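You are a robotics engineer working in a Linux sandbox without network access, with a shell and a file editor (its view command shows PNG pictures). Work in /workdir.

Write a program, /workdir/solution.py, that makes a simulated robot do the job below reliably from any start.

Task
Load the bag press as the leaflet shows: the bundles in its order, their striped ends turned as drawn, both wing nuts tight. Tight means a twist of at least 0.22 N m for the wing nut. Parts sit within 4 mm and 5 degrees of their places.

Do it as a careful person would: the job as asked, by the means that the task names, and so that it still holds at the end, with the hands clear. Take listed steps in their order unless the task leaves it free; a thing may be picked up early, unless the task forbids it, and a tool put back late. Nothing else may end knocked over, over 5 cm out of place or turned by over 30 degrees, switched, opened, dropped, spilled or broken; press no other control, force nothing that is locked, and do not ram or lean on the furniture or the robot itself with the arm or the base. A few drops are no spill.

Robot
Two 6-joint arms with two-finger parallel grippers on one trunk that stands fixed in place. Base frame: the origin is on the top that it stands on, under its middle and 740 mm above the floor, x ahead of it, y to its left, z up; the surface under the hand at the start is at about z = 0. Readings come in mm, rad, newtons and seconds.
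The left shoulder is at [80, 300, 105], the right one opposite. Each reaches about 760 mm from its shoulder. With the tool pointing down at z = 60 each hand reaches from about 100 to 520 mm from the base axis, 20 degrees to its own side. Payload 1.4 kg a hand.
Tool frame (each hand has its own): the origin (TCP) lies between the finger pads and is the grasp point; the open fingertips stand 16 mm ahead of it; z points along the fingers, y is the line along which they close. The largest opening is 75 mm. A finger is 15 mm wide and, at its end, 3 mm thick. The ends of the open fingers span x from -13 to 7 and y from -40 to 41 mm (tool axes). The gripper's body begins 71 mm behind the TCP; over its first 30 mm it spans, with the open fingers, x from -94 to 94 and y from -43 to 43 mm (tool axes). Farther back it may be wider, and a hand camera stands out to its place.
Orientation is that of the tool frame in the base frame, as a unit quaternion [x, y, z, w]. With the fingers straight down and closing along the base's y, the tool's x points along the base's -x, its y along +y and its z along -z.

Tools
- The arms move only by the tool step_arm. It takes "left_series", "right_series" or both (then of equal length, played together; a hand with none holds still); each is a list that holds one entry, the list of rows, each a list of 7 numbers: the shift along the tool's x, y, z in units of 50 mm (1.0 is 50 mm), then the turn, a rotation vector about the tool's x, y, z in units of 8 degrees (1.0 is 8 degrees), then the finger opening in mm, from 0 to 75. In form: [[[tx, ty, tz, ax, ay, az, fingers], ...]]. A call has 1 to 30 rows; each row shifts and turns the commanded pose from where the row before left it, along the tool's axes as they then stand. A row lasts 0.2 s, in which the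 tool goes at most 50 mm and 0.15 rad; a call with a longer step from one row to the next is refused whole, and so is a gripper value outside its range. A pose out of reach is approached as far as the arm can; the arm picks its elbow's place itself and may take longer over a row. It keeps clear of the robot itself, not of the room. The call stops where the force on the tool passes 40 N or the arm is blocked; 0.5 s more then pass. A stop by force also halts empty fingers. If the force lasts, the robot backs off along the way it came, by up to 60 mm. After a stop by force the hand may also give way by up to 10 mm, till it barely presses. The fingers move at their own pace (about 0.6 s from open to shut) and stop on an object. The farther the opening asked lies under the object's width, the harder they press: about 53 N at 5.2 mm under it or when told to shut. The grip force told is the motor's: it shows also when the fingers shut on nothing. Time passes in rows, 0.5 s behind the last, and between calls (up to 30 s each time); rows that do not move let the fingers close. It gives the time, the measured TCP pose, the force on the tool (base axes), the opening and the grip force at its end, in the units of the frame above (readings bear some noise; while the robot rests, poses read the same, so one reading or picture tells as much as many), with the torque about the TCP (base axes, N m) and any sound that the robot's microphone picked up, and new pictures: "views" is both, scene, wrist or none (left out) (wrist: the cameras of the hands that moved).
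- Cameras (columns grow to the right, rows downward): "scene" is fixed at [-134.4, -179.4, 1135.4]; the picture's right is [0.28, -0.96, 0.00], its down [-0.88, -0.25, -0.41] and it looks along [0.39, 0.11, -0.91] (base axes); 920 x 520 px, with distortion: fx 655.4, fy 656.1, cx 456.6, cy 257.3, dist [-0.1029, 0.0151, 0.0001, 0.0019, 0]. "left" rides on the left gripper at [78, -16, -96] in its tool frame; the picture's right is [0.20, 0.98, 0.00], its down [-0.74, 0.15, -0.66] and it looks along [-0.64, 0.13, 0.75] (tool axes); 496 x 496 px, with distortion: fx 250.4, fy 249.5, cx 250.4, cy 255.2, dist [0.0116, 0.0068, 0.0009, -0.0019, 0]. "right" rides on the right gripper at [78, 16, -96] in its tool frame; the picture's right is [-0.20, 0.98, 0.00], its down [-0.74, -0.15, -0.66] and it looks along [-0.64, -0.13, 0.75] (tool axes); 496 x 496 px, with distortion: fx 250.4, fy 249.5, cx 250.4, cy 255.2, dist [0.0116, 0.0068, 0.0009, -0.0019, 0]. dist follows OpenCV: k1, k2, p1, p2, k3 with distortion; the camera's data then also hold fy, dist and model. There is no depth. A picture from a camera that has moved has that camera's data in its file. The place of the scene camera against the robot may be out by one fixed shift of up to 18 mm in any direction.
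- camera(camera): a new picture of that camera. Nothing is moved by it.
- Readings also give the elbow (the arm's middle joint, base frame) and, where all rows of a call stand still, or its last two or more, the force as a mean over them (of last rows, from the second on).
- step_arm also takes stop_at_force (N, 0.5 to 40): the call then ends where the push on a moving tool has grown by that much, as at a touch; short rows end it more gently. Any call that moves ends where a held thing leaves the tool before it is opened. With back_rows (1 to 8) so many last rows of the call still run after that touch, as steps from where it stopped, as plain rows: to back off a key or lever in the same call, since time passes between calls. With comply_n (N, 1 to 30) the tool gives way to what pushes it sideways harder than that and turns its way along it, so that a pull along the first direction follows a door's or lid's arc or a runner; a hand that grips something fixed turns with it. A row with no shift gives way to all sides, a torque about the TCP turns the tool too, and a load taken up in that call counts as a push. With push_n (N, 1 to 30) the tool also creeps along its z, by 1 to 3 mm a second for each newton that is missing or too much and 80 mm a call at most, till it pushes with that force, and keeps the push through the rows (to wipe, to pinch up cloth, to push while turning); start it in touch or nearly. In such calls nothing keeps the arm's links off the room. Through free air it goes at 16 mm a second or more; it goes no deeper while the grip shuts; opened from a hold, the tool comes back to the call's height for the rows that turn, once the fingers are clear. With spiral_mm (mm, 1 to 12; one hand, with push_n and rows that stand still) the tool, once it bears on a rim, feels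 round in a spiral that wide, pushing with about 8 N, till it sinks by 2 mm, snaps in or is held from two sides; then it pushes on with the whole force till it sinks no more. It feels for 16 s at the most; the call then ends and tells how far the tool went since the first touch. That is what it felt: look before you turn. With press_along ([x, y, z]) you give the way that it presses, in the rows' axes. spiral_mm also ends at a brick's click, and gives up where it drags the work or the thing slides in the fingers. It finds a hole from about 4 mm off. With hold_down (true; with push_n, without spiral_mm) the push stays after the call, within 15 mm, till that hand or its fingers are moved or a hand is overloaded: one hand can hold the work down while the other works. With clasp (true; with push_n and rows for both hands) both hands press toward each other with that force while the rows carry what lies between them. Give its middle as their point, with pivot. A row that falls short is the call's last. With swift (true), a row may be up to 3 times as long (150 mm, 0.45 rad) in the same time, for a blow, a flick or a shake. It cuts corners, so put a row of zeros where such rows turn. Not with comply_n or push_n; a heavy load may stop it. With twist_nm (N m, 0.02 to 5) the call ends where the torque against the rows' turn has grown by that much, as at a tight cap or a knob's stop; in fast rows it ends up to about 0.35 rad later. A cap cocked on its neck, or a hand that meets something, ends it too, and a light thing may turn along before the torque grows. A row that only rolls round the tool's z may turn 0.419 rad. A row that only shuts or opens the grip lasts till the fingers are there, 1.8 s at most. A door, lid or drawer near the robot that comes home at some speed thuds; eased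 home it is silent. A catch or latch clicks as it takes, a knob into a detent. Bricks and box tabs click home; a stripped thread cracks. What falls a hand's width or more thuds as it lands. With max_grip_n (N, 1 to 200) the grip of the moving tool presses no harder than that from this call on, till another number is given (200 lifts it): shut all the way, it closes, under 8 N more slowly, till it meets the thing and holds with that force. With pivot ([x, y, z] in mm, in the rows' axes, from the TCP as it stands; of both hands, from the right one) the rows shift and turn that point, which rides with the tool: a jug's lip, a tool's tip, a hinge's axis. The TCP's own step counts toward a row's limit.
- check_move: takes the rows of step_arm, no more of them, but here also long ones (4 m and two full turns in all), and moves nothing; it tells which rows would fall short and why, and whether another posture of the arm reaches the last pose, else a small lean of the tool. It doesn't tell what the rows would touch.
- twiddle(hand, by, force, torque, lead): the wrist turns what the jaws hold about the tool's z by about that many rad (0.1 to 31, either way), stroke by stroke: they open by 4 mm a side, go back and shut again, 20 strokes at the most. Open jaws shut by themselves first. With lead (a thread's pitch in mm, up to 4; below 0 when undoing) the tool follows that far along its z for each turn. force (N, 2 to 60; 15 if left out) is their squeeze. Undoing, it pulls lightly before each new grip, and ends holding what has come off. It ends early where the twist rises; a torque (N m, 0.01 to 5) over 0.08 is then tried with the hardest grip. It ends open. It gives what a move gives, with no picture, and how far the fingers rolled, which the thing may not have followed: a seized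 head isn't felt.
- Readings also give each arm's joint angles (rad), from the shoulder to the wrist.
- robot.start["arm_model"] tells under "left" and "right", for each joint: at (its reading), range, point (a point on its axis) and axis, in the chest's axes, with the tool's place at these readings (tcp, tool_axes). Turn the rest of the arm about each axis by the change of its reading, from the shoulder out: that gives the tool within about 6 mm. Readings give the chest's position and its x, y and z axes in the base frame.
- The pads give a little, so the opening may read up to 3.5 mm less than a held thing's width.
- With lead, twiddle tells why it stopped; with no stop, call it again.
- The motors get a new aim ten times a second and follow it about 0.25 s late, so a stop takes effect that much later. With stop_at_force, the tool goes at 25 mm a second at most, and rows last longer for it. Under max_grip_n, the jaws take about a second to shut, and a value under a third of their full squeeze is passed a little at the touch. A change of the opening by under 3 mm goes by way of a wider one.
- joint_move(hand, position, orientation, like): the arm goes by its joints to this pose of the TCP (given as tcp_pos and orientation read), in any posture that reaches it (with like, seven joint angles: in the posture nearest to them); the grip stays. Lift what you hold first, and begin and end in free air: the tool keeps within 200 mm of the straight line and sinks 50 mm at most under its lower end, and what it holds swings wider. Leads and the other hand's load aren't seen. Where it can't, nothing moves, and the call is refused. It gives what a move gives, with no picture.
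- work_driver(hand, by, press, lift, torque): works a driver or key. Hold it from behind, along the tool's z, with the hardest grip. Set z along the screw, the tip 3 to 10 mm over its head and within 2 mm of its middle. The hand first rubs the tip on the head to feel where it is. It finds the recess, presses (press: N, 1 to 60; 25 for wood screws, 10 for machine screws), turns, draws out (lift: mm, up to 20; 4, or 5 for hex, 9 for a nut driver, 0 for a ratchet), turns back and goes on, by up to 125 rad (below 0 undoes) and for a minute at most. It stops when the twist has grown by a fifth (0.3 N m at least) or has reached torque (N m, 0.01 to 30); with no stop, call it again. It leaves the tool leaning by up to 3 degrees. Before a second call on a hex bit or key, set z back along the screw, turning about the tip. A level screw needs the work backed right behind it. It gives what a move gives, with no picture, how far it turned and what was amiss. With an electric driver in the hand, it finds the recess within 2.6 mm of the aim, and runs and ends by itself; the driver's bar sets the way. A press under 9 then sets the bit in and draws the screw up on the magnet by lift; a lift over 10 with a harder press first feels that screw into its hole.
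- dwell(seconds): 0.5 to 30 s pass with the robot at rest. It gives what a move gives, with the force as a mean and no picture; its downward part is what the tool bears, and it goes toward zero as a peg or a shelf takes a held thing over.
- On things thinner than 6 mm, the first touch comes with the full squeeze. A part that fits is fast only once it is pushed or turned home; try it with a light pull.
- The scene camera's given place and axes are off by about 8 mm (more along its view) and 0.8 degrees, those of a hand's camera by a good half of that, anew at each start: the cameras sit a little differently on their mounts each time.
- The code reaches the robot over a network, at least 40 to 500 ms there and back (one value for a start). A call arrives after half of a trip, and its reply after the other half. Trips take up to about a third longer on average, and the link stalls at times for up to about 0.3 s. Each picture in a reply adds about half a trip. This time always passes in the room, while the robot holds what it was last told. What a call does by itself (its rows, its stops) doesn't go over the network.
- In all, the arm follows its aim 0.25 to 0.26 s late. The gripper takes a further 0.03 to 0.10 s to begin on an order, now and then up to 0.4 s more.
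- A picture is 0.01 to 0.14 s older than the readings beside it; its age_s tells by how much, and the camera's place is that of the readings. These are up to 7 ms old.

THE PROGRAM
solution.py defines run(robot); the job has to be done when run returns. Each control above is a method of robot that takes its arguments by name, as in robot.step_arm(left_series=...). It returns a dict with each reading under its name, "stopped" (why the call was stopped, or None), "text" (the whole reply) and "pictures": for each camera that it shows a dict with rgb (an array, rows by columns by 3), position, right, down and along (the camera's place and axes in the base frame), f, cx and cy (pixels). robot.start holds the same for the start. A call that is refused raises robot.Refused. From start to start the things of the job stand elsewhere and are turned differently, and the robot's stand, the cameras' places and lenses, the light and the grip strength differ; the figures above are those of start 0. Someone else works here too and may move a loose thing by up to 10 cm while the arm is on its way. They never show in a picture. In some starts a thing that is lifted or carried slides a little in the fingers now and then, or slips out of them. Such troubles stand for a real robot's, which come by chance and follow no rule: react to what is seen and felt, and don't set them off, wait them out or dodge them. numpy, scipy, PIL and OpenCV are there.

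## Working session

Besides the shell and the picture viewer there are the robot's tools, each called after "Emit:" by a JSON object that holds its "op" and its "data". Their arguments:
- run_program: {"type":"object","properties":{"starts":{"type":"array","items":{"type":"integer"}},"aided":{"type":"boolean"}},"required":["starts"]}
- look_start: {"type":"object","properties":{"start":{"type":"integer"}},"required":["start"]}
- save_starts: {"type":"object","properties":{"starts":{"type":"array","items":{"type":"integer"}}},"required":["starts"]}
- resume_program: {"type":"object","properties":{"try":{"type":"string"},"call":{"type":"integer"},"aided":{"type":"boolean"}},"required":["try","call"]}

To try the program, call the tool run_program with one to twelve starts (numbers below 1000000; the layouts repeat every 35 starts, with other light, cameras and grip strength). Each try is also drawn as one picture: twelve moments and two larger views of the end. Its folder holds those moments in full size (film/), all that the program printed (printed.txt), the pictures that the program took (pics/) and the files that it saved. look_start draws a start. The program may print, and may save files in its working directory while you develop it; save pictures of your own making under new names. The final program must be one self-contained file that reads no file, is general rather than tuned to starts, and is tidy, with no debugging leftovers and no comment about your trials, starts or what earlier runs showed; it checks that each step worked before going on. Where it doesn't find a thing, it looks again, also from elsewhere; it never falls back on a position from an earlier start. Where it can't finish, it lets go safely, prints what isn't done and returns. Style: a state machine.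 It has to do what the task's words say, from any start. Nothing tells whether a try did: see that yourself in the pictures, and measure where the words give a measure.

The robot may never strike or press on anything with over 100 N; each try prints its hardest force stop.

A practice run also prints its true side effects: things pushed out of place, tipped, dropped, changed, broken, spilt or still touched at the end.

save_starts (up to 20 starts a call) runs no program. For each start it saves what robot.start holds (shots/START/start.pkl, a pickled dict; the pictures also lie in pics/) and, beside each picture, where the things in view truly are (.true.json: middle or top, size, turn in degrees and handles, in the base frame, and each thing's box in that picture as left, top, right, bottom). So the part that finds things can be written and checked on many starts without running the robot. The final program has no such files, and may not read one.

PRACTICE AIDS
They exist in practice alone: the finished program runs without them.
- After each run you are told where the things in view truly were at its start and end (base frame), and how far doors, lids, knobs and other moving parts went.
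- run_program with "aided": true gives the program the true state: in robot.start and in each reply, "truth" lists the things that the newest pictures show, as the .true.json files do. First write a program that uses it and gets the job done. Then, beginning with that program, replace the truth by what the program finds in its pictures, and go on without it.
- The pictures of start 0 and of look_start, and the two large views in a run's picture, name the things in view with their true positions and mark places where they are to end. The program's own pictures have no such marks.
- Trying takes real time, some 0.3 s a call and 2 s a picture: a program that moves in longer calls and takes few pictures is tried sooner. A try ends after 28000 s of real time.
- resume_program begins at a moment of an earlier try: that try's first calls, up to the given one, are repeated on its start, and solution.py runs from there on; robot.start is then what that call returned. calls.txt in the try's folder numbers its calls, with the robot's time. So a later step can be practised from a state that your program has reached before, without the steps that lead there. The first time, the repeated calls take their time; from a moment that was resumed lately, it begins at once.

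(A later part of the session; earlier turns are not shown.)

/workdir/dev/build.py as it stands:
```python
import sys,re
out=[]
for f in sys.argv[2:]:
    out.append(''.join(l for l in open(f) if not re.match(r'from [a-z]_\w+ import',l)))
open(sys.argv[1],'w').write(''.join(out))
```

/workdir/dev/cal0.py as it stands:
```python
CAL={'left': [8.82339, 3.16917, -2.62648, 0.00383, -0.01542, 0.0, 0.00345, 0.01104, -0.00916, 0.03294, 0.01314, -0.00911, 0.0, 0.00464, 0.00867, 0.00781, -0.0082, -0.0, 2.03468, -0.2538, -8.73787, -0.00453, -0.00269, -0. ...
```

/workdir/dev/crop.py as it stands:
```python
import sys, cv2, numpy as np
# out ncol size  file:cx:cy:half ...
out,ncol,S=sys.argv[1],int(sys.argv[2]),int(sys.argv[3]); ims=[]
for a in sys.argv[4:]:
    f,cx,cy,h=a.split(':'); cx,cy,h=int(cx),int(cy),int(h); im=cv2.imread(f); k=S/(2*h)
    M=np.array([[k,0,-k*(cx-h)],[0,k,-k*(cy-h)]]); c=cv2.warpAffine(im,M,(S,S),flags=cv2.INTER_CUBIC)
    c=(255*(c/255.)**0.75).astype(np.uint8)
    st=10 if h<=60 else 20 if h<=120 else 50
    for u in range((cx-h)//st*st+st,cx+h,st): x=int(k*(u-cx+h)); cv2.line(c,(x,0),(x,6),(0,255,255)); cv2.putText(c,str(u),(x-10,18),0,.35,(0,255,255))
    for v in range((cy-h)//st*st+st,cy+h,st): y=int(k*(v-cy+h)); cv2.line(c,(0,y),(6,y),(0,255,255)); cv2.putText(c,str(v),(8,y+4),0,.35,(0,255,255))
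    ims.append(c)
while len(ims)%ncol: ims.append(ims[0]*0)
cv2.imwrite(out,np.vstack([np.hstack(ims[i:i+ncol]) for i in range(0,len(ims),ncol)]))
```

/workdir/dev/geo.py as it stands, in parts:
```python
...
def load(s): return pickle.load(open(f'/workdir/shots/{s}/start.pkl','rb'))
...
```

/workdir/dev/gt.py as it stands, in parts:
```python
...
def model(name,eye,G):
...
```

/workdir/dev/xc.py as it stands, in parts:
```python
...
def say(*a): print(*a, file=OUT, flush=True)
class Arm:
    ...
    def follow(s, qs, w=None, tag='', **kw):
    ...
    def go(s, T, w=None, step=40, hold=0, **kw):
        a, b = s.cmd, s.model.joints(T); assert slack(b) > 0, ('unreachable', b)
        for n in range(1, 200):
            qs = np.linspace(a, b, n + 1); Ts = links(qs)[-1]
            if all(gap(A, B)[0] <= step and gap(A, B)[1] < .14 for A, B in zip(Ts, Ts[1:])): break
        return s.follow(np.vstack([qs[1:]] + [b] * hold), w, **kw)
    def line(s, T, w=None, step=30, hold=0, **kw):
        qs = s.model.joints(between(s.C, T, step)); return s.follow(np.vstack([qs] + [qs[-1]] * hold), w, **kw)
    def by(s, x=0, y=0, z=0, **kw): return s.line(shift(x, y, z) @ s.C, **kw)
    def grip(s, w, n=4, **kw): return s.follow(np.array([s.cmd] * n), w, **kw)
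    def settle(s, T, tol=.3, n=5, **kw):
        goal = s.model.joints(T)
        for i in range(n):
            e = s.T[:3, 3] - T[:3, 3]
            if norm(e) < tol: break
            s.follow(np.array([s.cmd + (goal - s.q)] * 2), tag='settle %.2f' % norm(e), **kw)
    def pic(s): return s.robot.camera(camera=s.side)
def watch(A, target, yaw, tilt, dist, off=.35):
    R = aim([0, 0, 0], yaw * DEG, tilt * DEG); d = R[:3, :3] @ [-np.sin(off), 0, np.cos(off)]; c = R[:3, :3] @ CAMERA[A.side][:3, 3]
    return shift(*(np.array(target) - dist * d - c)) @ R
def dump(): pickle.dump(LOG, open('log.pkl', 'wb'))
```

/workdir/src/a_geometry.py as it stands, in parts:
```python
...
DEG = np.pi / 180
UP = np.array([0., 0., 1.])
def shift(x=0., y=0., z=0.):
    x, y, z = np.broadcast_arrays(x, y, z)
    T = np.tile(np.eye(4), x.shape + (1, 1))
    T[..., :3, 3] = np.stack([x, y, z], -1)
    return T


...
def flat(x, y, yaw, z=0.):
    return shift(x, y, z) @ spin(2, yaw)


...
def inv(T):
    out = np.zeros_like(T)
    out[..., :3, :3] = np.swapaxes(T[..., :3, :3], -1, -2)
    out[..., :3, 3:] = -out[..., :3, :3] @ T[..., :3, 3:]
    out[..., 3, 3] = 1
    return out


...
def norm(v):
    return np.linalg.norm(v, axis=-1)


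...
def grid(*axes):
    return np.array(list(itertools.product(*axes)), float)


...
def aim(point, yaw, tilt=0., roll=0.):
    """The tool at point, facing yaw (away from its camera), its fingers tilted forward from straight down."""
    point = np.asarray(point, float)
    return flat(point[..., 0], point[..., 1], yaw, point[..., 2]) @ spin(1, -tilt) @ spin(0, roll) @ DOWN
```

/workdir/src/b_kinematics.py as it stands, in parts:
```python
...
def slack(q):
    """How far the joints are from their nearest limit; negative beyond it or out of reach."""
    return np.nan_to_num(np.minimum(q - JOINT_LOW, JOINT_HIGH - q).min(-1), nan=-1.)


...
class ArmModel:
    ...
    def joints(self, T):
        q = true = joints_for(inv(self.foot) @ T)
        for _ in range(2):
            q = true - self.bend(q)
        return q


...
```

Emit:
{"op": "run_program", "data": {"starts": [0], "aided": true}}

```text
start 0: the program ran to its end; ended at 51 s after 42 calls; force stops 0; side effects: none; picture: runs/007_start0/film.png
truly, at the start (base frame, mm): orange bundle middle [385.0, 299.0, 10.0], turned -3.0 degrees; press board middle [247.0, -235.0, 5.0], turned -179.0 degrees; purple bundle middle [289.0, 188.0, 10.0], turned 12.0 degrees; press board middle [413.0, -356.0, 5.0], turned 6.0 degrees; pink bundle middle [268.0, 394.0, 10.0], turned -168.0 degrees; top beam middle [298.0, -488.0, 9.0], turned -162.0 degrees; spacer sleeve middle [421.0, -54.0, 15.0], turned 66.0 degrees; spacer sleeve middle [412.0, 217.0, 15.0], turned -18.0 degrees; thick washer middle [97.0, -145.0, 4.0], turned -83.0 degrees; thick washer middle [175.0, 31.0, 4.0], turned 167.0 degrees; wing nut middle [211.0, 96.0, 13.0], turned -10.0 degrees; wing nut middle [243.0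, -143.0, 13.0], turned 100.0 degrees; blotting paper ream middle [650.0, 440.0, 15.0], turned -88.0 degrees; leaflet middle [595.0, -1.0, 133.0], turned -99.0 degrees
truly, at the end (base frame, mm): orange bundle middle [385.0, 299.0, 10.0], turned -3.0 degrees; press board middle [247.0, -235.0, 5.0], turned -179.0 degrees; purple bundle middle [289.0, 188.0, 10.0], turned 12.0 degrees; press board middle [413.0, -356.0, 5.0], turned 6.0 degrees; pink bundle middle [268.0, 394.0, 10.0], turned -168.0 degrees; top beam middle [298.0, -488.0, 9.0], turned -162.0 degrees; spacer sleeve middle [421.0, -54.0, 15.0], turned 66.0 degrees; spacer sleeve middle [412.0, 217.0, 15.0], turned -18.0 degrees; thick washer middle [97.0, -145.0, 4.0], turned -83.0 degrees; thick washer middle [175.0, 31.0, 4.0], turned 167.0 degrees; wing nut middle [211.0, 96.0, 13.0], turned -10.0 degrees; wing nut middle [243.0, -143.0, 13.0], turned 100.0 degrees; blotting paper ream middle [650.0, 440.0, 15.0], turned -88.0 degrees; leaflet middle [595.0, -1.0, 133.0], turned -99.0 degrees
```

```bash
cd /workdir; cat runs/007_start0/out.txt | cut -c1-230
```

```text
go r t 1.6 at [ 249.42 -329.14  120.22] lag [-0.57  0.86  0.22] dq [ 5  2 -1  4  3  9] F [3.3 0.  2.2] w 0.0 39.9  
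(0, 0, -10) r t 2.9 at [ 248.93 -330.38  111.19] lag [-1.06 -0.38  1.19] dq [-1 -1 -3  7  3  3] F [0.7 1.1 2.2] w 0.0 39.9  
(0, 0, -10) r t 4.3 at [ 249.04 -330.6   101.15] lag [-0.95 -0.6   1.15] dq [-1 -4 -1  5  3  1] F [-1.   0.3  2.4] w 0.0 39.2  
(0, 0, 10) r t 5.6 at [ 250.8  -330.69  109.19] lag [ 0.81 -0.69 -0.81] dq [ 0  0  3 -7  3  0] F [-1.2  0.6 -2.5] w 0.0 39.4  
(10, 0, 0) r t 6.9 at [ 259.81 -330.5   108.98] lag [-0.17 -0.51 -1.02] dq [ 1  0  4 -4  3 -2] F [-3.1 -0.1 -1.7] w 0.0 40.0  
(-10, 0, 0) r t 8.3 at [ 251.39 -330.23  109.09] lag [ 1.41 -0.24 -0.91] dq [ 3  2  2 -7  3  1] F [ 3.7 -0.1  1.5] w 0.0 39.7  
(0, 10, 0) r t 9.6 at [ 250.7  -320.45  109.23] lag [ 0.73 -0.45 -0.77] dq [ 2 -2  4 -7  4 -2] F [ 2.2 -1.7  1.7] w 0.0 39.4  
(0, -10, 0) r t 11.0 at [ 250.09 -330.2   109.76] lag [ 0.11 -0.2  -0.24] dq [ 1 -5  4 -5  3  5] F [-1.7  0.  -0.9] w 0.0 40.2  
(1, 0, 0) r t 11.7 at [ 250.9  -330.12  109.61] lag [-0.07 -0.12 -0.39] dq [ 1 -3  4 -4  3  5] F [-2.3  1.4 -1.4] w 0.0 40.1  
(1, 0, 0) r t 12.5 at [ 251.62 -330.5   109.56] lag [-0.35 -0.5  -0.44] dq [-1 -1  3 -2  3  3] F [-2.4  1.  -1.9] w 0.0 39.6  
(1, 0, 0) r t 13.2 at [ 251.62 -330.5   109.36] lag [-1.35 -0.5  -0.64] dq [-2 -5  7 -2  3  3] F [-2.5  0.8 -2.4] w 0.0 39.4  
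(1, 0, 0) r t 14.0 at [ 253.41 -330.14  109.53] lag [-0.56 -0.14 -0.47] dq [ 1 -4  5 -3  3  5] F [-3.1  0.2 -1.2] w 0.0 39.5  
(-1, 0, 0) r t 14.7 at [ 253.02 -329.77  109.57] lag [ 0.06  0.23 -0.42] dq [ 3  1  1 -1  3  6] F [ 2.1 -0.8  1. ] w 0.0 39.5  
(-1, 0, 0) r t 15.5 at [ 253.02 -329.77  109.57] lag [ 1.06  0.23 -0.42] dq [ 3  5 -2 -2  3  7] F [ 2.1 -0.4  0.7] w 0.0 39.7  
(-1, 0, 0) r t 16.2 at [ 251.61 -330.03  109.64] lag [ 0.66 -0.04 -0.36] dq [ 2  2  0 -3  3  5] F [2.6 0.4 1. ] w 0.0 39.8  
(-1, 0, 0) r t 17.0 at [ 250.81 -330.59  109.44] lag [ 0.86 -0.59 -0.56] dq [ 0  3  0 -4  3  2] F [3.  0.2 1. ] w 0.0 39.6  
line r t 18.3 at [ 330.29 -330.25   60.5 ] lag [ 0.3  -0.25  0.5 ] dq [ 3  1 -3  2  6 -3] F [-4.4 -0.3 -0.5] w 0.0 40.0  
settle 0.63 r t 19.2 at [ 330.48 -330.19   59.74] lag [ 0.77 -0.44  0.23] dq [ 3  1 -2 -1  4 -6] F [ 1.7 -0.5  1. ] w 0.0 39.9  
settle 0.58 r t 20.2 at [ 330.18 -329.42   59.73] lag [ 0.96  0.13 -0.04] dq [ 4 -1  0 -4  3 -4] F [ 2.2 -0.4  0.3] w 0.0 39.8  
settle 0.66 r t 21.1 at [ 329.3  -330.09   59.5 ] lag [ 0.26  0.04 -0.54] dq [ 2 -2  3 -5  2 -5] F [ 3.2 -0.2 -0.1] w 0.0 39.9  
settle 0.86 r t 22.1 at [ 330.48 -330.56   60.34] lag [ 0.75 -0.52 -0.2 ] dq [ 0 -2  2 -6  1 -6] F [ 0.5  0.3 -0.2] w 0.0 39.7  
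settle 0.81 r t 23.0 at [ 330.6  -329.44   59.3 ] lag [ 1.35  0.04 -0.9 ] dq [ 2  2  1 -7  0 -5] F [-4.  -1.1 -0.4] w 0.0 40.4  
settle 1.08 r t 24.0 at [ 329.71 -330.09   59.72] lag [ 1.06 -0.05 -1.18] dq [ 0  3  1 -6 -1 -4] F [3.3 0.1 0.7] w 0.0 39.6  
settle 0.42 r t 24.9 at [ 329.61 -330.08   59.72] lag [ 0.68 -0.13 -1.46] dq [-1  5  1 -5 -3 -3] F [2.8 0.  0.6] w 0.0 39.3  
low r t 26.5 at [ 329.41 -329.47   25.49] lag [-0.58  0.53  0.49] dq [ 1 -1 -1  4 -1  2] F [-0.7  0.2  2.4] w 0.0 39.8  
down r t 27.6 at [ 329.83 -329.86   22.93] lag [-0.16  0.14  0.43] dq [ 0  3 -4  6 -1  1] F [ 0.7 -0.1  1.4] w 0.0 39.9  
down r t 28.8 at [ 330.44 -329.59   20.72] lag [0.45 0.41 0.72] dq [ 1  3 -6  6 -1  2] F [-0.5  0.3  0.9] w 0.0 39.6  
down r t 29.9 at [ 329.54 -329.68   19.03] lag [-0.44  0.32  1.53] dq [ 0 -1 -5  9 -1  1] F [ 0.7 -0.8  1.6] w 0.0 39.3  
down r t 31.1 at [ 329.35 -329.69   16.32] lag [-0.63  0.31  1.32] dq [ 0 -3 -2  7 -1  1] F [ 2.8 -0.9  4.3] w 0.0 40.1  
down r t 32.2 at [ 329.37 -329.79   15.87] lag [-0.61  0.21  3.37] dq [  0  -3 -10  18  -1   1] F [ 3.9 -0.4 11.9] w 0.0 40.7  
down r t 33.4 at [ 329.15 -329.79   15.52] lag [-0.82  0.21  5.52] dq [ -1 -10 -11  24  -1   1] F [ 3.7 -1.2 15.9] w 0.0 39.5  
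down r t 34.5 at [ 328.67 -329.79   14.75] lag [-1.3   0.21  7.26] dq [ -1 -13 -15  32  -1   0] F [ 3.4 -0.6 22.2] w 0.0 39.9  
down r t 35.6 at [ 327.4  -329.6    13.62] lag [-2.57  0.4   8.62] dq [ -1 -17 -16  40  -1   1] F [ 1.8 -1.3 24.8] w 0.0 39.6  
down r t 36.8 at [ 326.33 -329.52   12.4 ] lag [-3.63  0.48  9.91] dq [  0 -18 -18  50   0   1] F [ 1.9 -0.8 29.1] w 0.0 39.6  
up r t 38.5 at [ 329.36 -329.41   41.15] lag [-0.6   0.59 -1.34] dq [ 1  1  4 -4  0  3] F [ 3.6 -0.3 -1.5] w 0.0 39.6  
touch r t 41.5 at [ 329.35 -329.42   16.52] lag [-0.6   0.58 19.02] dq [  1 -34 -42  78   0   2] F [-0.1 -0.7  1.1] w 0.0 39.4 stopped in row 12 (right hand): the force on the tool changed by as much as was asked; the commanded po
still r t 42.6 at [ 329.35 -329.42   16.52] lag [0. 0. 0.] dq [0 0 0 0 0 0] F [-0.2  0.2  1.6] w 0.0 39.7  
up r t 43.9 at [ 329.06 -329.68   45.28] lag [-0.29 -0.26 -1.24] dq [-1  3  3 -3  0 -1] F [ 0.5  0.1 -2. ] w 0.0 39.8  
near r t 45.3 at [ 328.74 -330.05   22.04] lag [-0.6  -0.63  0.52] dq [-3 -1 -1  4  0 -2] F [-0.6  0.6  1.2] w 0.0 39.8  
push8 r t 48.2 at [ 329.16 -329.61   15.84] lag [-0.19 -0.2  -5.68] dq [  0   9  14 -22   0  -2] F [ 2.7 -1.1  9.8] w 0.0 39.3  
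still r t 49.4 at [ 329.16 -329.61   15.84] lag [-0.19 -0.2  -5.68] dq [  0   9  14 -22   0  -2] F [ 3.6 -0.2 10.6] w 0.0 40.0  
up r t 50.7 at [ 330.26 -329.7    41.57] lag [ 0.92 -0.28 -9.95] dq [ -1  16  23 -38   0  -1] F [ 1.4 -0.4 -1.4] w 0.0 39.6  
```

```bash
cd /workdir; grep -o "stopped in row.*" runs/007_start0/out.txt; python - <<'E'
import pickle
L=pickle.load(open('/workdir/runs/007_start0/log.pkl','rb'))
for t,s,c,r in L:
    if t in('push8',): print([l for l in r['text'].split('\n') if not l.startswith('left')], r.keys())
E
cat > dev/x2.py <<'E'
ROD = np.array([330.4, -115.3])
def grasp(tilt, h, fwd): return aim([-fwd, 0, h], 0, tilt * DEG)
def run(robot):
    L, R = Arm(robot, 'left', CAL['left']), Arm(robot, 'right', CAL['right'])
    try:
        L.go(aim([380, 300, 230], 0, 25 * DEG), tag='up')
        L.go(watch(L, [*ROD, 180], -80, 45, 260, .55), views='wrist', tag='watch')
        G = grasp(32, 19.5, 4); P = flat(243, -143, 100 * DEG)
        R.go(aim([300, -300, 180], 40 * DEG, 25 * DEG), w=45, tag='go')
        R.go(shift(z=60) @ P @ G, hold=1, views='wrist', tag='hover')
        say([t for t in R.r['truth'] if t['name'] == 'wing nut'])
        R.line(P @ G, step=10, views='wrist', tag='down')
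        R.grip(0, views='wrist', tag='grip')
        R.by(z=60, views='wrist', tag='lift')
        R.by(x=-20, z=140, tag='lift')
        for yaw in (80,): say(slack(R.model.joints(flat(*ROD, yaw * DEG, 182) @ G)))
        N = flat(*ROD, 70 * DEG, 182)
        R.go(shift(z=10) @ N @ G, tag='over'); R.line(N @ G, step=4); R.settle(N @ G, .5, 3); R.grip(0, 1, views='wrist'); L.pic()
        for i in range(6):
            R.by(z=-2, hold=1, tag='down'); L.pic()
        R.grip(0, 1, views='wrist'); say([t for t in R.r['truth'] if t['name'] == 'wing nut'])
    finally: dump()
E
python dev/build.py solution.py src/a_geometry.py src/b_kinematics.py dev/xc.py dev/cal0.py dev/x2.py
cat > tmp/t.py <<'E'
import sys; sys.path[:0]=['dev','src']
from xc import *
from cal0 import *
class R: start=pickle.load(open('shots/0/start.pkl','rb'))
L=Arm(R,'left',CAL['left']); A=Arm(R,'right',CAL['right'])
T=watch(L,[330,-115,180],-80,45,260,.55); print(T[:3,3],L.model.joints(T))
for t in (25,32,38):
  print(t,[(y,round(float(slack(A.model.joints(flat(330,-115,y*DEG,182)@aim([-4,0,19.5],0,t*DEG)))),2)) for y in range(-40,130,15)])
E
python tmp/t.py; rm -f out.txt
```

```text
stopped in row 12 (right hand): the force on the tool changed by as much as was asked; the commanded pose now lies on the row's line, as far along as the tool got ["stopped in row 12 (right hand): the force on the tool changed by as much as was asked; the commanded pose now lies on the row's line, as far along as the tool got"]
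['t: 48.2', 'right_tcp_pos: [331.7, -330.5, 15.1]', 'right_orientation: [-0.005, 1.0, 0.006, 0.03]', 'right_force: [2.7, -1.1, 9.8]', 'right_mean force: [2.6, -0.57, 8.44]', 'right_ft_torque: [0.04, 0.06, -0.03]', 'right_gripper_width: 0.0', 'right_gripper_force: 39.3', 'right_joint angles: [-0.103, 0.206, 0.0, 2.039, 0.838, 1.553, -0.115]', 'right_elbow: [132.9, -308.1, 363.0]', "right joints allow a turn about the tool's z of: [2.269, -1.92]", 'chest position: [-0.1, -0.1, 105.0]', 'chest axes: [[1.0, 0.0, 0.0001], [0.0, 1.0, -0.0001], [-0.0001, 0.0001, 1.0]]'] dict_keys(['stopped', 'text', 't', 'left_tcp_pos', 'left_orientation', 'left_force', 'left_mean force', 'left_ft_torque', 'left_gripper_width', 'left_gripper_force', 'left_joint angles', 'left_elbow', 'right_tcp_pos', 'right_orientation', 'right_force', 'right_mean force', 'right_ft_torque', 'right_gripper_width', 'right_gripper_force', 'right_joint angles', 'right_elbow', "right joints allow a turn about the tool's z of", 'chest position', 'chest axes', 'truth', 'pictures'])
[323.59  15.23 227.77] [-0.69  0.02  1.51  0.92  0.48  0.55]
25 [(-40, 0.01), (-25, 0.14), (-10, 0.26), (5, 0.35), (20, 0.4), (35, 0.42), (50, 0.4), (65, 0.35), (80, 0.26), (95, 0.15), (110, 0.01), (125, -0.13)]
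32 [(-40, 0.01), (-25, 0.19), (-10, 0.35), (5, 0.47), (20, 0.54), (35, 0.57), (50, 0.55), (65, 0.48), (80, 0.36), (95, 0.2), (110, 0.02), (125, -0.17)]
38 [(-40, 0.01), (-25, 0.24), (-10, 0.43), (5, 0.58), (20, 0.67), (35, 0.7), (50, 0.67), (65, 0.59), (80, 0.44), (95, 0.24), (110, 0.02), (125, -0.21)]
```

Emit:
{"op": "run_program", "data": {"starts": [0], "aided": true}}

```text
start 0: the program ran to its end; ended at 26 s after 26 calls; force stops 0; side effects: pr nut1 is still touched; picture: runs/008_start0/film.png
truly, at the start (base frame, mm): orange bundle middle [385.0, 299.0, 10.0], turned -3.0 degrees; press board middle [247.0, -235.0, 5.0], turned -179.0 degrees; purple bundle middle [289.0, 188.0, 10.0], turned 12.0 degrees; press board middle [413.0, -356.0, 5.0], turned 6.0 degrees; pink bundle middle [268.0, 394.0, 10.0], turned -168.0 degrees; top beam middle [298.0, -488.0, 9.0], turned -162.0 degrees; spacer sleeve middle [421.0, -54.0, 15.0], turned 66.0 degrees; spacer sleeve middle [412.0, 217.0, 15.0], turned -18.0 degrees; thick washer middle [97.0, -145.0, 4.0], turned -83.0 degrees; thick washer middle [175.0, 31.0, 4.0], turned 167.0 degrees; wing nut middle [211.0, 96.0, 13.0], turned -10.0 degrees; wing nut middle [243.0, -143.0, 13.0], turned 100.0 degrees; blotting paper ream middle [650.0, 440.0, 15.0], turned -88.0 degrees; leaflet middle [595.0, -1.0, 133.0], turned -99.0 degrees
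truly, at the end (base frame, mm): orange bundle middle [385.0, 299.0, 10.0], turned -3.0 degrees; press board middle [247.0, -235.0, 5.0], turned -179.0 degrees; purple bundle middle [289.0, 188.0, 10.0], turned 12.0 degrees; press board middle [413.0, -356.0, 5.0], turned 6.0 degrees; pink bundle middle [268.0, 394.0, 10.0], turned -168.0 degrees; top beam middle [298.0, -488.0, 9.0], turned -162.0 degrees; spacer sleeve middle [421.0, -54.0, 15.0], turned 66.0 degrees; spacer sleeve middle [412.0, 217.0, 15.0], turned -18.0 degrees; thick washer middle [97.0, -145.0, 4.0], turned -83.0 degrees; thick washer middle [175.0, 31.0, 4.0], turned 167.0 degrees; wing nut middle [211.0, 96.0, 13.0], turned -10.0 degrees; wing nut middle [331.0, -114.0, 189.0], turned 70.0 degrees; leaflet middle [595.0, -1.0, 133.0], turned -99.0 degrees
```

```bash
cd /workdir; d=$(ls -d runs/*|tail -1); cut -c1-200 $d/out.txt; ls $d/pics/*.png | xargs -n1 basename | tr '\n' ' '
```

```text
up l t 1.4 at [377.91 300.41 229.39] lag [-2.09  0.41 -0.61] dq [ 4 -3  4  5  5 -2] F [3.8 0.1 3.9] w 75.0 0.0  
watch l t 4.1 at [324.53  15.38 226.16] lag [ 0.54  0.45 -1.61] dq [ 2  2  2 -1 -1 -8] F [-2.1  0.8 -0.6] w 75.0 0.1  
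go r t 6.1 at [ 297.87 -300.39  178.47] lag [-2.13 -0.39 -1.53] dq [ 3 -6  9 -1  9 10] F [-0.3  0.3 -0.2] w 45.0 0.0  
hover r t 8.4 at [ 242.84 -148.97   78.44] lag [-0.85 -2.03 -1.06] dq [-2 -3  5  2  6  2] F [2.4 1.  0.6] w 45.0 0.1  
[{'name': 'wing nut', 'centre': [211.0, 96.0, 13.0], 'size': [54.0, 21.0, 26.0], 'yaw': -10.0, 'tilt': 0, 'foot_top_z': [0.0, 26.0]}, {'name': 'wing nut', 'centre': [243.0, -143.0, 13.0], 'size': [54.
down r t 10.2 at [ 244.83 -148.49   19.7 ] lag [ 1.14 -1.55  0.2 ] dq [-4  3 -5  7  6 -4] F [-0.5  0.4  1.6] w 45.0 0.1  
grip r t 11.8 at [ 244.15 -148.3    19.31] lag [ 0.46 -1.36 -0.19] dq [-3  3 -3  6  4 -3] F [-2.  -0.5  2.2] w 20.0 52.8  
lift r t 12.8 at [ 245.03 -147.95   76.63] lag [ 1.34 -1.01 -2.87] dq [-5  8  5 -7  2 -5] F [-0.4  0.6 -2.7] w 20.0 52.9  
lift r t 14.3 at [ 226.05 -146.46  217.78] lag [ 2.36  0.49 -1.72] dq [ -6   5   4  -6  -4 -15] F [-2.  -1.7 -4.6] w 20.0 52.6  
0.35766053012821075
over r t 15.7 at [ 328.11 -119.57  209.65] lag [-0.92 -0.51 -1.85] dq [ -1   0   6   1  -3 -10] F [-4.  -1.4 -3.9] w 20.0 52.9  
 r t 17.0 at [ 327.71 -119.68  199.9 ] lag [-1.32 -0.62 -1.6 ] dq [ -1   3   1   8  -4 -10] F [3.4 1.5 1.7] w 20.0 52.9  
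settle 2.17 r t 17.9 at [ 328.65 -118.92  201.75] lag [-1.7  -0.49 -1.38] dq [ -2  -1   6   4  -8 -11] F [-0.7 -0.3 -2.7] w 20.0 53.0  
 r t 18.6 at [ 328.65 -118.92  201.75] lag [-1.7  -0.49 -1.38] dq [ -2  -1   6   4  -8 -11] F [-0.4 -0.3 -2.5] w 20.0 52.5  
down r t 19.7 at [ 328.86 -118.34  200.93] lag [-1.48  0.09 -0.2 ] dq [-1  1 -2  7 -7 -5] F [1.1 0.6 1.3] w 20.0 53.5  
down r t 20.7 at [ 329.46 -118.16  198.72] lag [-0.88  0.28 -0.4 ] dq [-1  3 -3  7 -7 -6] F [2.4 1.3 1.5] w 20.0 53.4  
down r t 21.8 at [ 328.86 -118.58  196.53] lag [-1.48 -0.15 -0.59] dq [-1  1  0  7 -7 -5] F [2.4 0.7 3. ] w 20.0 52.8  
down r t 22.8 at [ 329.25 -118.79  194.72] lag [-1.09 -0.35 -0.4 ] dq [-3  2 -1  7 -8 -6] F [3.  1.7 3.2] w 20.0 53.2  
down r t 23.8 at [ 329.07 -118.78  194.4 ] lag [-1.26 -0.34  1.28] dq [-2 -4 -1  5 -8 -6] F [1.9 1.  5. ] w 20.0 53.1  
down r t 24.8 at [ 329.   -118.49  193.91] lag [-1.33 -0.05  2.79] dq [-1 -7 -3  5 -7 -5] F [-0.3 -0.5  8.6] w 20.0 53.2  
 r t 25.6 at [ 329.   -118.49  193.91] lag [-1.33 -0.05  2.79] dq [-1 -7 -3  5 -7 -5] F [-0.4 -1.6  9.3] w 20.0 52.6  
[{'name': 'wing nut', 'centre': [211.0, 96.0, 13.0], 'size': [54.0, 21.0, 26.0], 'yaw': -10.0, 'tilt': 0, 'foot_top_z': [0.0, 26.0]}, {'name': 'wing nut', 'centre': [331.0, -114.0, 189.0], 'size': [54
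000_left.png 000_right.png 000_scene.png 002_left.png 005_right.png 006_right.png 007_right.png 009_right.png 015_right.png 016_left.png 018_left.png 020_left.png 022_left.png 025_left.png 027_left.png 029_left.png 030_right.png 
```

```bash
cd /workdir; d=runs/008_start0/pics; python dev/crop.py tmp/a.png 4 370 $d/006_right.png:250:250:120 $d/007_right.png:250:250:80 $d/015_right.png:250:250:80 $d/030_right.png:250:250:80 $d/016_left.png:250:250:248 $d/016_left.png:275:205:50 $d/022_left.png:275:205:50 $d/029_left.png:275:205:50
```

```text
(no output)
```

View /workdir/tmp/a.png

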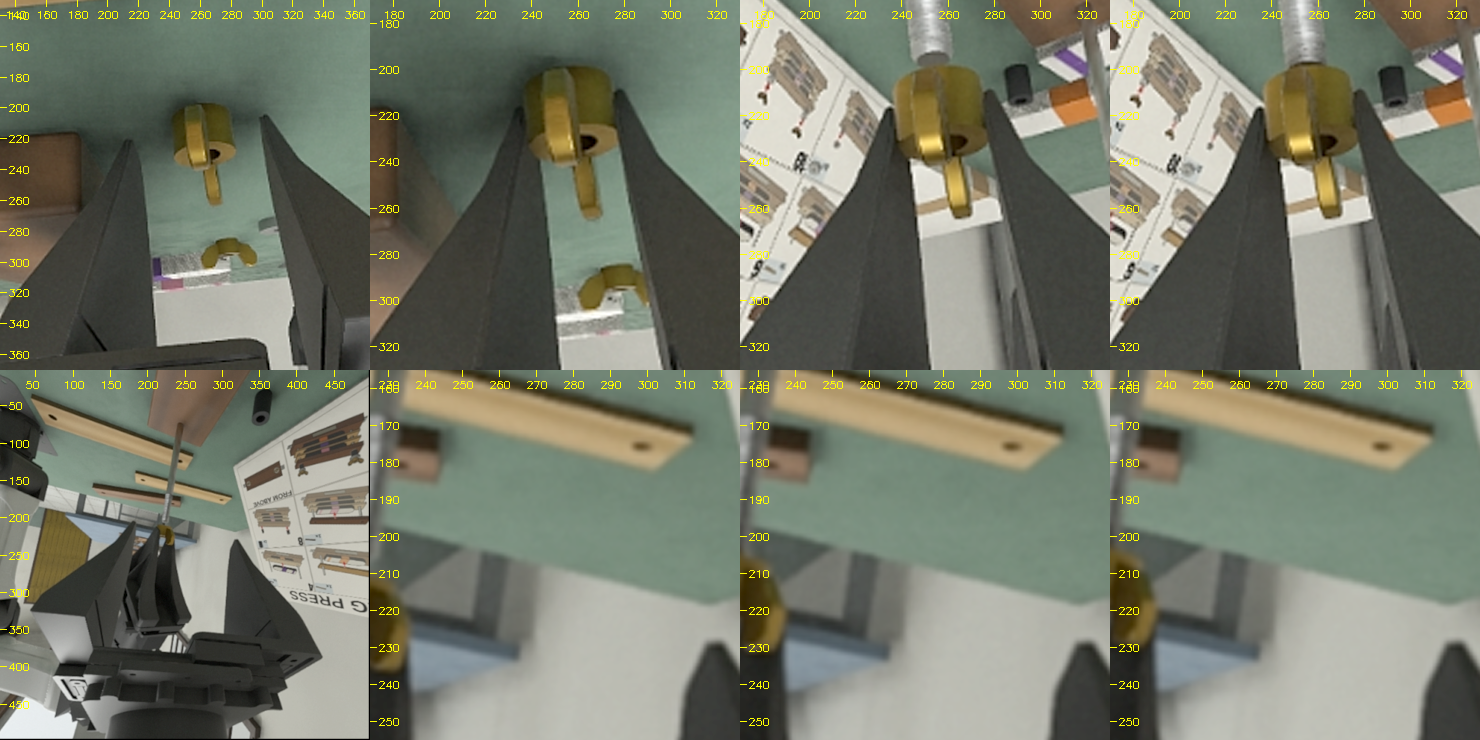

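```bash
cd /workdir; tail -3 runs/008_start0/calls.txt | cut -c1-150; cat >> dev/xc.py <<'E'
def truth(r, name, near=None):
    ts = [t for t in r.get('truth') or [] if name in t['name'] and (near is None or norm(np.array(t['centre'][:2]) - near[:2]) < 40)]
    say('   truth', [(t['centre'], t['yaw'], t['tilt'], t['foot_top_z']) for t in ts]); return ts
def about(c, a): return flat(c[0], c[1], a) @ shift(-c[0], -c[1], 0)
E
cat > dev/x3.py <<'E'
ROD = np.array([330.4, -115.3])
def run(robot):
    L, R = Arm(robot, 'left', CAL['left']), Arm(robot, 'right', CAL['right']); R.w = 0
    try:
        for i in range(5):
            R.follow(R.model.joints(np.array([about(ROD, -k * 5 * DEG) @ R.C for k in (1, 2, 3, 4)])), views='wrist', tag='turn'); truth(R.r, 'nut', ROD)
            say(R.r['right_ft_torque'])
        for i in range(4):
            R.by(z=2, hold=1, views='wrist', tag='pull'); truth(R.r, 'nut', ROD)
    finally: dump()
E
cat > dev/mk.sh <<'E'
#!/bin/bash
cd /workdir; python dev/build.py solution.py src/a_geometry.py src/b_kinematics.py dev/xc.py dev/cal0.py dev/$1.py
E
chmod +x dev/mk.sh; dev/mk.sh x3
```

```text
24 24.8 s step_arm
25 24.9 s camera
26 25.6 s step_arm
```

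Emit:
{"op": "resume_program", "data": {"try": "008_start0", "call": 26, "aided": true}}

```text
start 0: the program ran to its end; ended at 37 s after 9 calls; force stops 0; side effects: pr nut1 is still touched; picture: runs/009_start0/film.png
truly, at the start (base frame, mm): orange bundle middle [385.0, 299.0, 10.0], turned -3.0 degrees; press board middle [247.0, -235.0, 5.0], turned -179.0 degrees; purple bundle middle [289.0, 188.0, 10.0], turned 12.0 degrees; press board middle [413.0, -356.0, 5.0], turned 6.0 degrees; pink bundle middle [268.0, 394.0, 10.0], turned -168.0 degrees; top beam middle [298.0, -488.0, 9.0], turned -162.0 degrees; spacer sleeve middle [421.0, -54.0, 15.0], turned 66.0 degrees; spacer sleeve middle [412.0, 217.0, 15.0], turned -18.0 degrees; thick washer middle [97.0, -145.0, 4.0], turned -83.0 degrees; thick washer middle [175.0, 31.0, 4.0], turned 167.0 degrees; wing nut middle [211.0, 96.0, 13.0], turned -10.0 degrees; wing nut middle [243.0, -143.0, 13.0], turned 100.0 degrees; blotting paper ream middle [650.0, 440.0, 15.0], turned -88.0 degrees; leaflet middle [595.0, -1.0, 133.0], turned -99.0 degrees
truly, at the end (base frame, mm): orange bundle middle [385.0, 299.0, 10.0], turned -3.0 degrees; press board middle [247.0, -235.0, 5.0], turned -179.0 degrees; purple bundle middle [289.0, 188.0, 10.0], turned 12.0 degrees; press board middle [413.0, -356.0, 5.0], turned 6.0 degrees; pink bundle middle [268.0, 394.0, 10.0], turned -168.0 degrees; top beam middle [298.0, -488.0, 9.0], turned -162.0 degrees; spacer sleeve middle [421.0, -54.0, 15.0], turned 66.0 degrees; spacer sleeve middle [412.0, 217.0, 15.0], turned -18.0 degrees; thick washer middle [97.0, -145.0, 4.0], turned -83.0 degrees; thick washer middle [175.0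, 31.0, 4.0], turned 167.0 degrees; wing nut middle [211.0, 96.0, 13.0], turned -10.0 degrees; wing nut middle [333.0, -116.0, 194.0], turned -30.0 degrees; leaflet middle [595.0, -1.0, 133.0], turned -99.0 degrees
```

```bash
cd /workdir; d=$(ls -d runs/*|tail -1); cut -c1-200 $d/out.txt; ls $d/pics/*.png | xargs -n1 basename | tr '\n' ' '
```

```text
turn r t 27.0 at [ 329.64 -116.97  193.91] lag [1.56 0.89 0.3 ] dq [ 0  5 -5 -2 -1 -1] F [1.9 0.2 8.5] w 20.0 52.9  
   truth [([333.0, -114.0, 189.0], 50.0, 2, [175.0, 203.0])]
[-0.07, 0.19, 0.05]
turn r t 28.4 at [ 329.94 -117.06  193.81] lag [ 2.59 -0.15  0.21] dq [ -1  -1   4 -13   7  -2] F [ 0.4 -0.2  6.9] w 20.0 53.0  
   truth [([335.0, -115.0, 189.0], 30.0, 2, [175.0, 203.0])]
[-0.09, 0.18, 0.09]
turn r t 29.9 at [ 330.89 -116.32  193.83] lag [ 3.91 -0.55  0.23] dq [ -1   3   0 -12  14  -9] F [-2.6 -3.9  1.5] w 20.0 53.3  
   truth [([336.0, -115.0, 189.0], 10.0, 2, [175.0, 203.0])]
[-0.01, 0.04, 0.08]
turn r t 31.3 at [ 330.65 -115.54  194.27] lag [ 3.62 -0.96  0.67] dq [ 1  6 -5 -5 21 -8] F [-1.2 -2.9  1.7] w 20.0 53.1  
   truth [([335.0, -116.0, 189.0], -10.0, 3, [175.0, 204.0])]
[0.04, 0.09, 0.08]
turn r t 32.7 at [ 330.22 -115.73  193.76] lag [ 2.74 -2.26  0.15] dq [ 0  1  3 -5 20 -7] F [-2.5 -3.1  2.4] w 20.0 53.6  
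   truth [([334.0, -118.0, 189.0], -30.0, 3, [175.0, 204.0])]
[0.04, 0.06, 0.07]
pull r t 33.7 at [ 330.23 -115.42  194.35] lag [ 2.75 -1.95 -1.25] dq [ 0  6  3 -4 21 -6] F [-1.2 -3.7 -2.5] w 20.0 52.7  
   truth [([334.0, -118.0, 189.0], -30.0, 3, [175.0, 204.0])]
pull r t 34.7 at [ 329.31 -114.92  195.46] lag [ 1.84 -1.45 -2.15] dq [ 0  5  5 -4 13 -4] F [-2.1 -3.3 -4.4] w 20.0 53.3  
   truth [([333.0, -117.0, 190.0], -30.0, 2, [176.0, 204.0])]
pull r t 35.6 at [ 329.9  -113.6   197.72] lag [ 2.43 -0.13 -1.88] dq [ 0 10 -1 -3 11 -4] F [-1.5 -3.8 -2.5] w 20.0 52.8  
   truth [([334.0, -116.0, 192.0], -30.0, 2, [178.0, 206.0])]
pull r t 36.6 at [ 329.49 -114.27  199.7 ] lag [ 2.02 -0.8  -1.9 ] dq [-1  5  4 -5 11 -1] F [-0.8 -2.6 -3. ] w 20.0 52.9  
   truth [([333.0, -116.0, 194.0], -30.0, 2, [180.0, 208.0])]
031_right.png 032_right.png 033_right.png 035_right.png 036_right.png 037_right.png 038_right.png 040_right.png 041_right.png 042_right.png 
```

```bash
cd /workdir; cat > dev/x3.py <<'E'
ROD = np.array([330.4, -115.3])
def run(robot):
    L, R = Arm(robot, 'left', CAL['left']), Arm(robot, 'right', CAL['right']); R.w = 0
    try:
        down = (R.T[:3, :3].T @ -UP).tolist()
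        R.grip(0, 10, push_n=8, spiral_mm=4, press_along=down, views='wrist', tag='spiral'); truth(R.r, 'nut', ROD); R.cmd = R.q
        say(R.r['text'][-600:])
        R.grip(0, 2, views='wrist', tag='still'); truth(R.r, 'nut', ROD)
    finally: dump()
E
dev/mk.sh x3
```

```text
(no output)
```

Emit:
{"op": "resume_program", "data": {"try": "008_start0", "call": 26, "aided": true}}

```text
start 0: the program ran to its end; ended at 43 s after 2 calls; force stops 0; side effects: pr nut1 is still touched; picture: runs/010_start0/film.png
truly, at the start (base frame, mm): orange bundle middle [385.0, 299.0, 10.0], turned -3.0 degrees; press board middle [247.0, -235.0, 5.0], turned -179.0 degrees; purple bundle middle [289.0, 188.0, 10.0], turned 12.0 degrees; press board middle [413.0, -356.0, 5.0], turned 6.0 degrees; pink bundle middle [268.0, 394.0, 10.0], turned -168.0 degrees; top beam middle [298.0, -488.0, 9.0], turned -162.0 degrees; spacer sleeve middle [421.0, -54.0, 15.0], turned 66.0 degrees; spacer sleeve middle [412.0, 217.0, 15.0], turned -18.0 degrees; thick washer middle [97.0, -145.0, 4.0], turned -83.0 degrees; thick washer middle [175.0, 31.0, 4.0], turned 167.0 degrees; wing nut middle [211.0, 96.0, 13.0], turned -10.0 degrees; wing nut middle [243.0, -143.0, 13.0], turned 100.0 degrees; blotting paper ream middle [650.0, 440.0, 15.0], turned -88.0 degrees; leaflet middle [595.0, -1.0, 133.0], turned -99.0 degrees
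truly, at the end (base frame, mm): orange bundle middle [385.0, 299.0, 10.0], turned -3.0 degrees; press board middle [247.0, -235.0, 5.0], turned -179.0 degrees; purple bundle middle [289.0, 188.0, 10.0], turned 12.0 degrees; press board middle [413.0, -356.0, 5.0], turned 6.0 degrees; pink bundle middle [268.0, 394.0, 10.0], turned -168.0 degrees; top beam middle [298.0, -488.0, 9.0], turned -162.0 degrees; spacer sleeve middle [421.0, -54.0, 15.0], turned 66.0 degrees; spacer sleeve middle [412.0, 217.0, 15.0], turned -18.0 degrees; thick washer middle [97.0, -145.0, 4.0], turned -83.0 degrees; thick washer middle [175.0, 31.0, 4.0], turned 167.0 degrees; wing nut middle [211.0, 96.0, 13.0], turned -10.0 degrees; wing nut middle [331.0, -114.0, 189.0], turned 69.0 degrees; leaflet middle [595.0, -1.0, 133.0], turned -99.0 degrees
```

```bash
cd /workdir; d=$(ls -d runs/*|tail -1); cut -c1-400 $d/out.txt | grep -v '^left\|^chest\|^right_'; ls $d/pics/*.png | xargs -n1 basename | tr '\n' ' '
```

```text
spiral r t 42.4 at [ 327.9  -118.07  193.09] lag [-1.2   0.42 -0.52] dq [  7 -47  57 -61  11  18] F [-0.6 -0.9 11.5] w 20.0 52.9  ['the right tool went since the first touch: [0.1, -0.2, 0.1]']
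   truth [([331.0, -114.0, 189.0], 69.0, 4, [174.0, 204.0])]
0.8, 281.9, 369.0]
right joints allow a turn about the tool's z of: [2.793, -1.396]
the right tool went since the first touch: [0.1, -0.2, 0.1]
still r t 43.4 at [ 327.9  -118.07  193.09] lag [0. 0. 0.] dq [0 0 0 0 0 0] F [-1.  -0.8 12.1] w 20.0 53.0  
   truth [([331.0, -114.0, 189.0], 69.0, 4, [174.0, 204.0])]
032_right.png 033_right.png 035_right.png 
```

```bash
cd /workdir; cat >> dev/xc.py <<'E'
def restore(A, cmd, w): A.cmd = np.array(cmd); A.w = w
E
cat > dev/lastcmd.py <<'E'
import sys,pickle,numpy as np
L=pickle.load(open(sys.argv[1]+'/log.pkl','rb')); t=float(sys.argv[2]) if len(sys.argv)>2 else 1e9; o={}
for tag,s,c,r in L:
    if r['t']<=t+.01: o[s]=np.round(c,6).tolist()
print('CMD='+repr(o))
E
(python dev/lastcmd.py runs/008_start0; cat <<'E'
ROD = np.array([330.1, -115.1])
def run(robot):
    L, R = Arm(robot, 'left', CAL['left']), Arm(robot, 'right', CAL['right']); restore(R, CMD['right'], 0)
    try:
        G = aim([-5.0, 0, 18.5], 0, 32 * DEG)
        at = lambda dx, dy, z, yaw=70: flat(ROD[0] + dx, ROD[1] + dy, yaw * DEG, z) @ G
        for dx, dy in grid([-1.5, 0, 1.5], [-1.5, 0, 1.5]):
            R.by(z=7, step=4); R.line(at(dx, dy, 179)); R.settle(at(dx, dy, 179), .4, 4)
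            R.by(z=-6, step=1.5, hold=1, views='wrist', tag='PRESS %s %s' % (dx, dy)); truth(R.r, 'nut', ROD); say('   nut', (R.T @ inv(G))[:3, 3])
    finally: dump()
E
) > dev/x3.py; dev/mk.sh x3
```

```text
(no output)
```

Emit:
{"op": "resume_program", "data": {"try": "008_start0", "call": 26, "aided": true}}

```text
start 0: the program ran to its end; ended at 86 s after 58 calls; force stops 0; side effects: pr nut1 is still touched; picture: runs/011_start0/film.png
truly, at the start (base frame, mm): orange bundle middle [385.0, 299.0, 10.0], turned -3.0 degrees; press board middle [247.0, -235.0, 5.0], turned -179.0 degrees; purple bundle middle [289.0, 188.0, 10.0], turned 12.0 degrees; press board middle [413.0, -356.0, 5.0], turned 6.0 degrees; pink bundle middle [268.0, 394.0, 10.0], turned -168.0 degrees; top beam middle [298.0, -488.0, 9.0], turned -162.0 degrees; spacer sleeve middle [421.0, -54.0, 15.0], turned 66.0 degrees; spacer sleeve middle [412.0, 217.0, 15.0], turned -18.0 degrees; thick washer middle [97.0, -145.0, 4.0], turned -83.0 degrees; thick washer middle [175.0, 31.0, 4.0], turned 167.0 degrees; wing nut middle [211.0, 96.0, 13.0], turned -10.0 degrees; wing nut middle [243.0, -143.0, 13.0], turned 100.0 degrees; blotting paper ream middle [650.0, 440.0, 15.0], turned -88.0 degrees; leaflet middle [595.0, -1.0, 133.0], turned -99.0 degrees
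truly, at the end (base frame, mm): orange bundle middle [385.0, 299.0, 10.0], turned -3.0 degrees; press board middle [247.0, -235.0, 5.0], turned -179.0 degrees; purple bundle middle [289.0, 188.0, 10.0], turned 12.0 degrees; press board middle [413.0, -356.0, 5.0], turned 6.0 degrees; pink bundle middle [268.0, 394.0, 10.0], turned -168.0 degrees; top beam middle [298.0, -488.0, 9.0], turned -162.0 degrees; spacer sleeve middle [421.0, -54.0, 15.0], turned 66.0 degrees; spacer sleeve middle [412.0, 217.0, 15.0], turned -18.0 degrees; thick washer middle [97.0, -145.0, 4.0], turned -83.0 degrees; thick washer middle [175.0, 31.0, 4.0], turned 167.0 degrees; wing nut middle [211.0, 96.0, 13.0], turned -10.0 degrees; wing nut middle [331.0, -114.0, 189.0], turned 70.0 degrees; leaflet middle [595.0, -1.0, 133.0], turned -99.0 degrees
```

```bash
cd /workdir; d=$(ls -d runs/*|tail -1); grep -A2 PRESS $d/out.txt | grep -v '^--' | cut -c1-150 | paste - - - | sed 's/  */ /g'; grep -c settle $d/out.txt
```

```text
PRESS -1.5 -1.5 r t 31.9 at [ 325.89 -121.99 193.99] lag [-1.36 -1.6 1.44] dq [ 0 -3 -5 12 5 -1] F [1. 0.2 7.2] w 20.0 52.7 	 truth [([328.0, -118.0, 189.0], 70.0, 0, [176.0, 202.0])]	 nut [ 327.55 -117.31 175.48]
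PRESS -1.5 0.0 r t 39.1 at [ 327.79 -119.49 192.11] lag [-0.6 -0.86 -0.47] dq [ 2 -2 2 2 6 0] F [1.6 0.2 1. ] w 20.0 52.6 	 truth [([330.0, -115.0, 186.0], 70.0, 1, [173.0, 200.0])]	 nut [ 329.71 -114.78 173.64]
PRESS -1.5 1.5 r t 46.3 at [ 325.95 -120.04 193.91] lag [-0.52 -2.04 1.27] dq [-4 -3 -3 8 1 0] F [0.4 0.8 7.1] w 20.0 52.8 	 truth [([328.0, -115.0, 189.0], 70.0, 0, [176.0, 202.0])]	 nut [ 327.61 -115.31 175.41]
PRESS 0.0 -1.5 r t 53.4 at [ 327.29 -121.66 194.11] lag [-1.14 -1.42 1.92] dq [-4 -8 1 4 -3 -3] F [ 0.6 -0.8 7.1] w 20.0 52.7 	 truth [([329.0, -117.0, 189.0], 70.0, 1, [176.0, 202.0])]	 nut [ 329.03 -116.94 175.62]
PRESS 0.0 0.0 r t 57.8 at [ 328.22 -119.47 190.51] lag [-0.75 -0.92 -1.62] dq [-4 3 2 6 -7 -8] F [2. 0.2 4.1] w 20.0 52.3 	 truth [([330.0, -115.0, 185.0], 71.0, 0, [172.0, 198.0])]	 nut [ 329.79 -114.79 172. ]
PRESS 0.0 1.5 r t 63.9 at [ 327.67 -118.52 192.12] lag [-1.88 -1.02 -0.74] dq [-2 0 0 10 -4 -3] F [ 1.2 -0.8 0.4] w 20.0 53.2 	 truth [([330.0, -115.0, 186.0], 70.0, 1, [173.0, 200.0])]	 nut [ 329.33 -113.87 173.61]
PRESS 1.5 -1.5 r t 71.2 at [ 328.4 -121.94 193.8 ] lag [-1.23 -0.89 1.95] dq [-1 -8 1 4 -3 -8] F [ 1.5 -0.4 8.4] w 20.0 53.0 	 truth [([331.0, -118.0, 189.0], 70.0, 1, [175.0, 203.0])]	 nut [ 330.27 -117.19 175.33]
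PRESS 1.5 0.0 r t 78.5 at [ 327.83 -119.67 191.09] lag [-1.9 -0.25 -2.12] dq [ 1 -5 12 -3 -4 -2] F [3.7 0.9 0.7] w 20.0 52.7 	 truth [([330.0, -115.0, 185.0], 70.0, 0, [172.0, 198.0])]	 nut [ 329.42 -115. 172.57]
PRESS 1.5 1.5 r t 85.8 at [ 328.59 -118.28 194.28] lag [-1.85 -0.6 0.37] dq [ 2 -10 9 -3 2 1] F [0.8 0.2 6.8] w 20.0 53.5 	 truth [([331.0, -114.0, 189.0], 70.0, 1, [175.0, 203.0])]	 nut [ 330.42 -113.57 175.79]
31
```

```bash
cd /workdir; grep " 57.8 s" runs/011_start0/calls.txt; (python dev/lastcmd.py runs/011_start0 57.8; cat <<'E'
ROD = np.array([330.0, -115.0])
def run(robot):
    L, R = Arm(robot, 'left', CAL['left']), Arm(robot, 'right', CAL['right']); restore(R, CMD['right'], 0)
    try:
        G = aim([-5.0, 0, 18.5], 0, 32 * DEG)
        for i in range(4):
            R.by(z=-1.5, hold=1, views='wrist', tag='down'); truth(R.r, 'nut', ROD)
            if R.r['right_force'][2] > 7: break
        for i in range(5):
            R.follow(R.model.joints(np.array([about(ROD, -k * 5 * DEG) @ R.C for k in (1, 2, 3, 4)])), views='wrist', tag='turn'); truth(R.r, 'nut', ROD)
        for i in range(4):
            R.by(z=2, hold=1, views='wrist', tag='pull'); truth(R.r, 'nut', ROD)
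    finally: dump()
E
) > dev/x3.py; dev/mk.sh x3; head -3 runs/011_start0/calls.txt; tail -2 runs/011_start0/calls.txt
```

```text
57 57.8 s step_arm
1 1.4 s step_arm
2 4.1 s step_arm
3 6.1 s step_arm
83 84.0 s step_arm
84 85.8 s step_arm
```

Emit:
{"op": "resume_program", "data": {"try": "011_start0", "call": 57, "aided": true}}

```text
start 0: the program ran to its end; ended at 71 s after 11 calls; force stops 0; side effects: pr nut1 is still touched; picture: runs/012_start0/film.png
truly, at the start (base frame, mm): orange bundle middle [385.0, 299.0, 10.0], turned -3.0 degrees; press board middle [247.0, -235.0, 5.0], turned -179.0 degrees; purple bundle middle [289.0, 188.0, 10.0], turned 12.0 degrees; press board middle [413.0, -356.0, 5.0], turned 6.0 degrees; pink bundle middle [268.0, 394.0, 10.0], turned -168.0 degrees; top beam middle [298.0, -488.0, 9.0], turned -162.0 degrees; spacer sleeve middle [421.0, -54.0, 15.0], turned 66.0 degrees; spacer sleeve middle [412.0, 217.0, 15.0], turned -18.0 degrees; thick washer middle [97.0, -145.0, 4.0], turned -83.0 degrees; thick washer middle [175.0, 31.0, 4.0], turned 167.0 degrees; wing nut middle [211.0, 96.0, 13.0], turned -10.0 degrees; wing nut middle [243.0, -143.0, 13.0], turned 100.0 degrees; blotting paper ream middle [650.0, 440.0, 15.0], turned -88.0 degrees; leaflet middle [595.0, -1.0, 133.0], turned -99.0 degrees
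truly, at the end (base frame, mm): orange bundle middle [385.0, 299.0, 10.0], turned -3.0 degrees; press board middle [247.0, -235.0, 5.0], turned -179.0 degrees; purple bundle middle [289.0, 188.0, 10.0], turned 12.0 degrees; press board middle [413.0, -356.0, 5.0], turned 6.0 degrees; pink bundle middle [268.0, 394.0, 10.0], turned -168.0 degrees; top beam middle [298.0, -488.0, 9.0], turned -162.0 degrees; spacer sleeve middle [421.0, -54.0, 15.0], turned 66.0 degrees; spacer sleeve middle [412.0, 217.0, 15.0], turned -18.0 degrees; thick washer middle [97.0, -145.0, 4.0], turned -83.0 degrees; thick washer middle [175.0, 31.0, 4.0], turned 167.0 degrees; wing nut middle [211.0, 96.0, 13.0], turned -10.0 degrees; wing nut middle [330.0, -115.0, 184.0], turned -30.0 degrees; leaflet middle [595.0, -1.0, 133.0], turned -99.0 degrees
```

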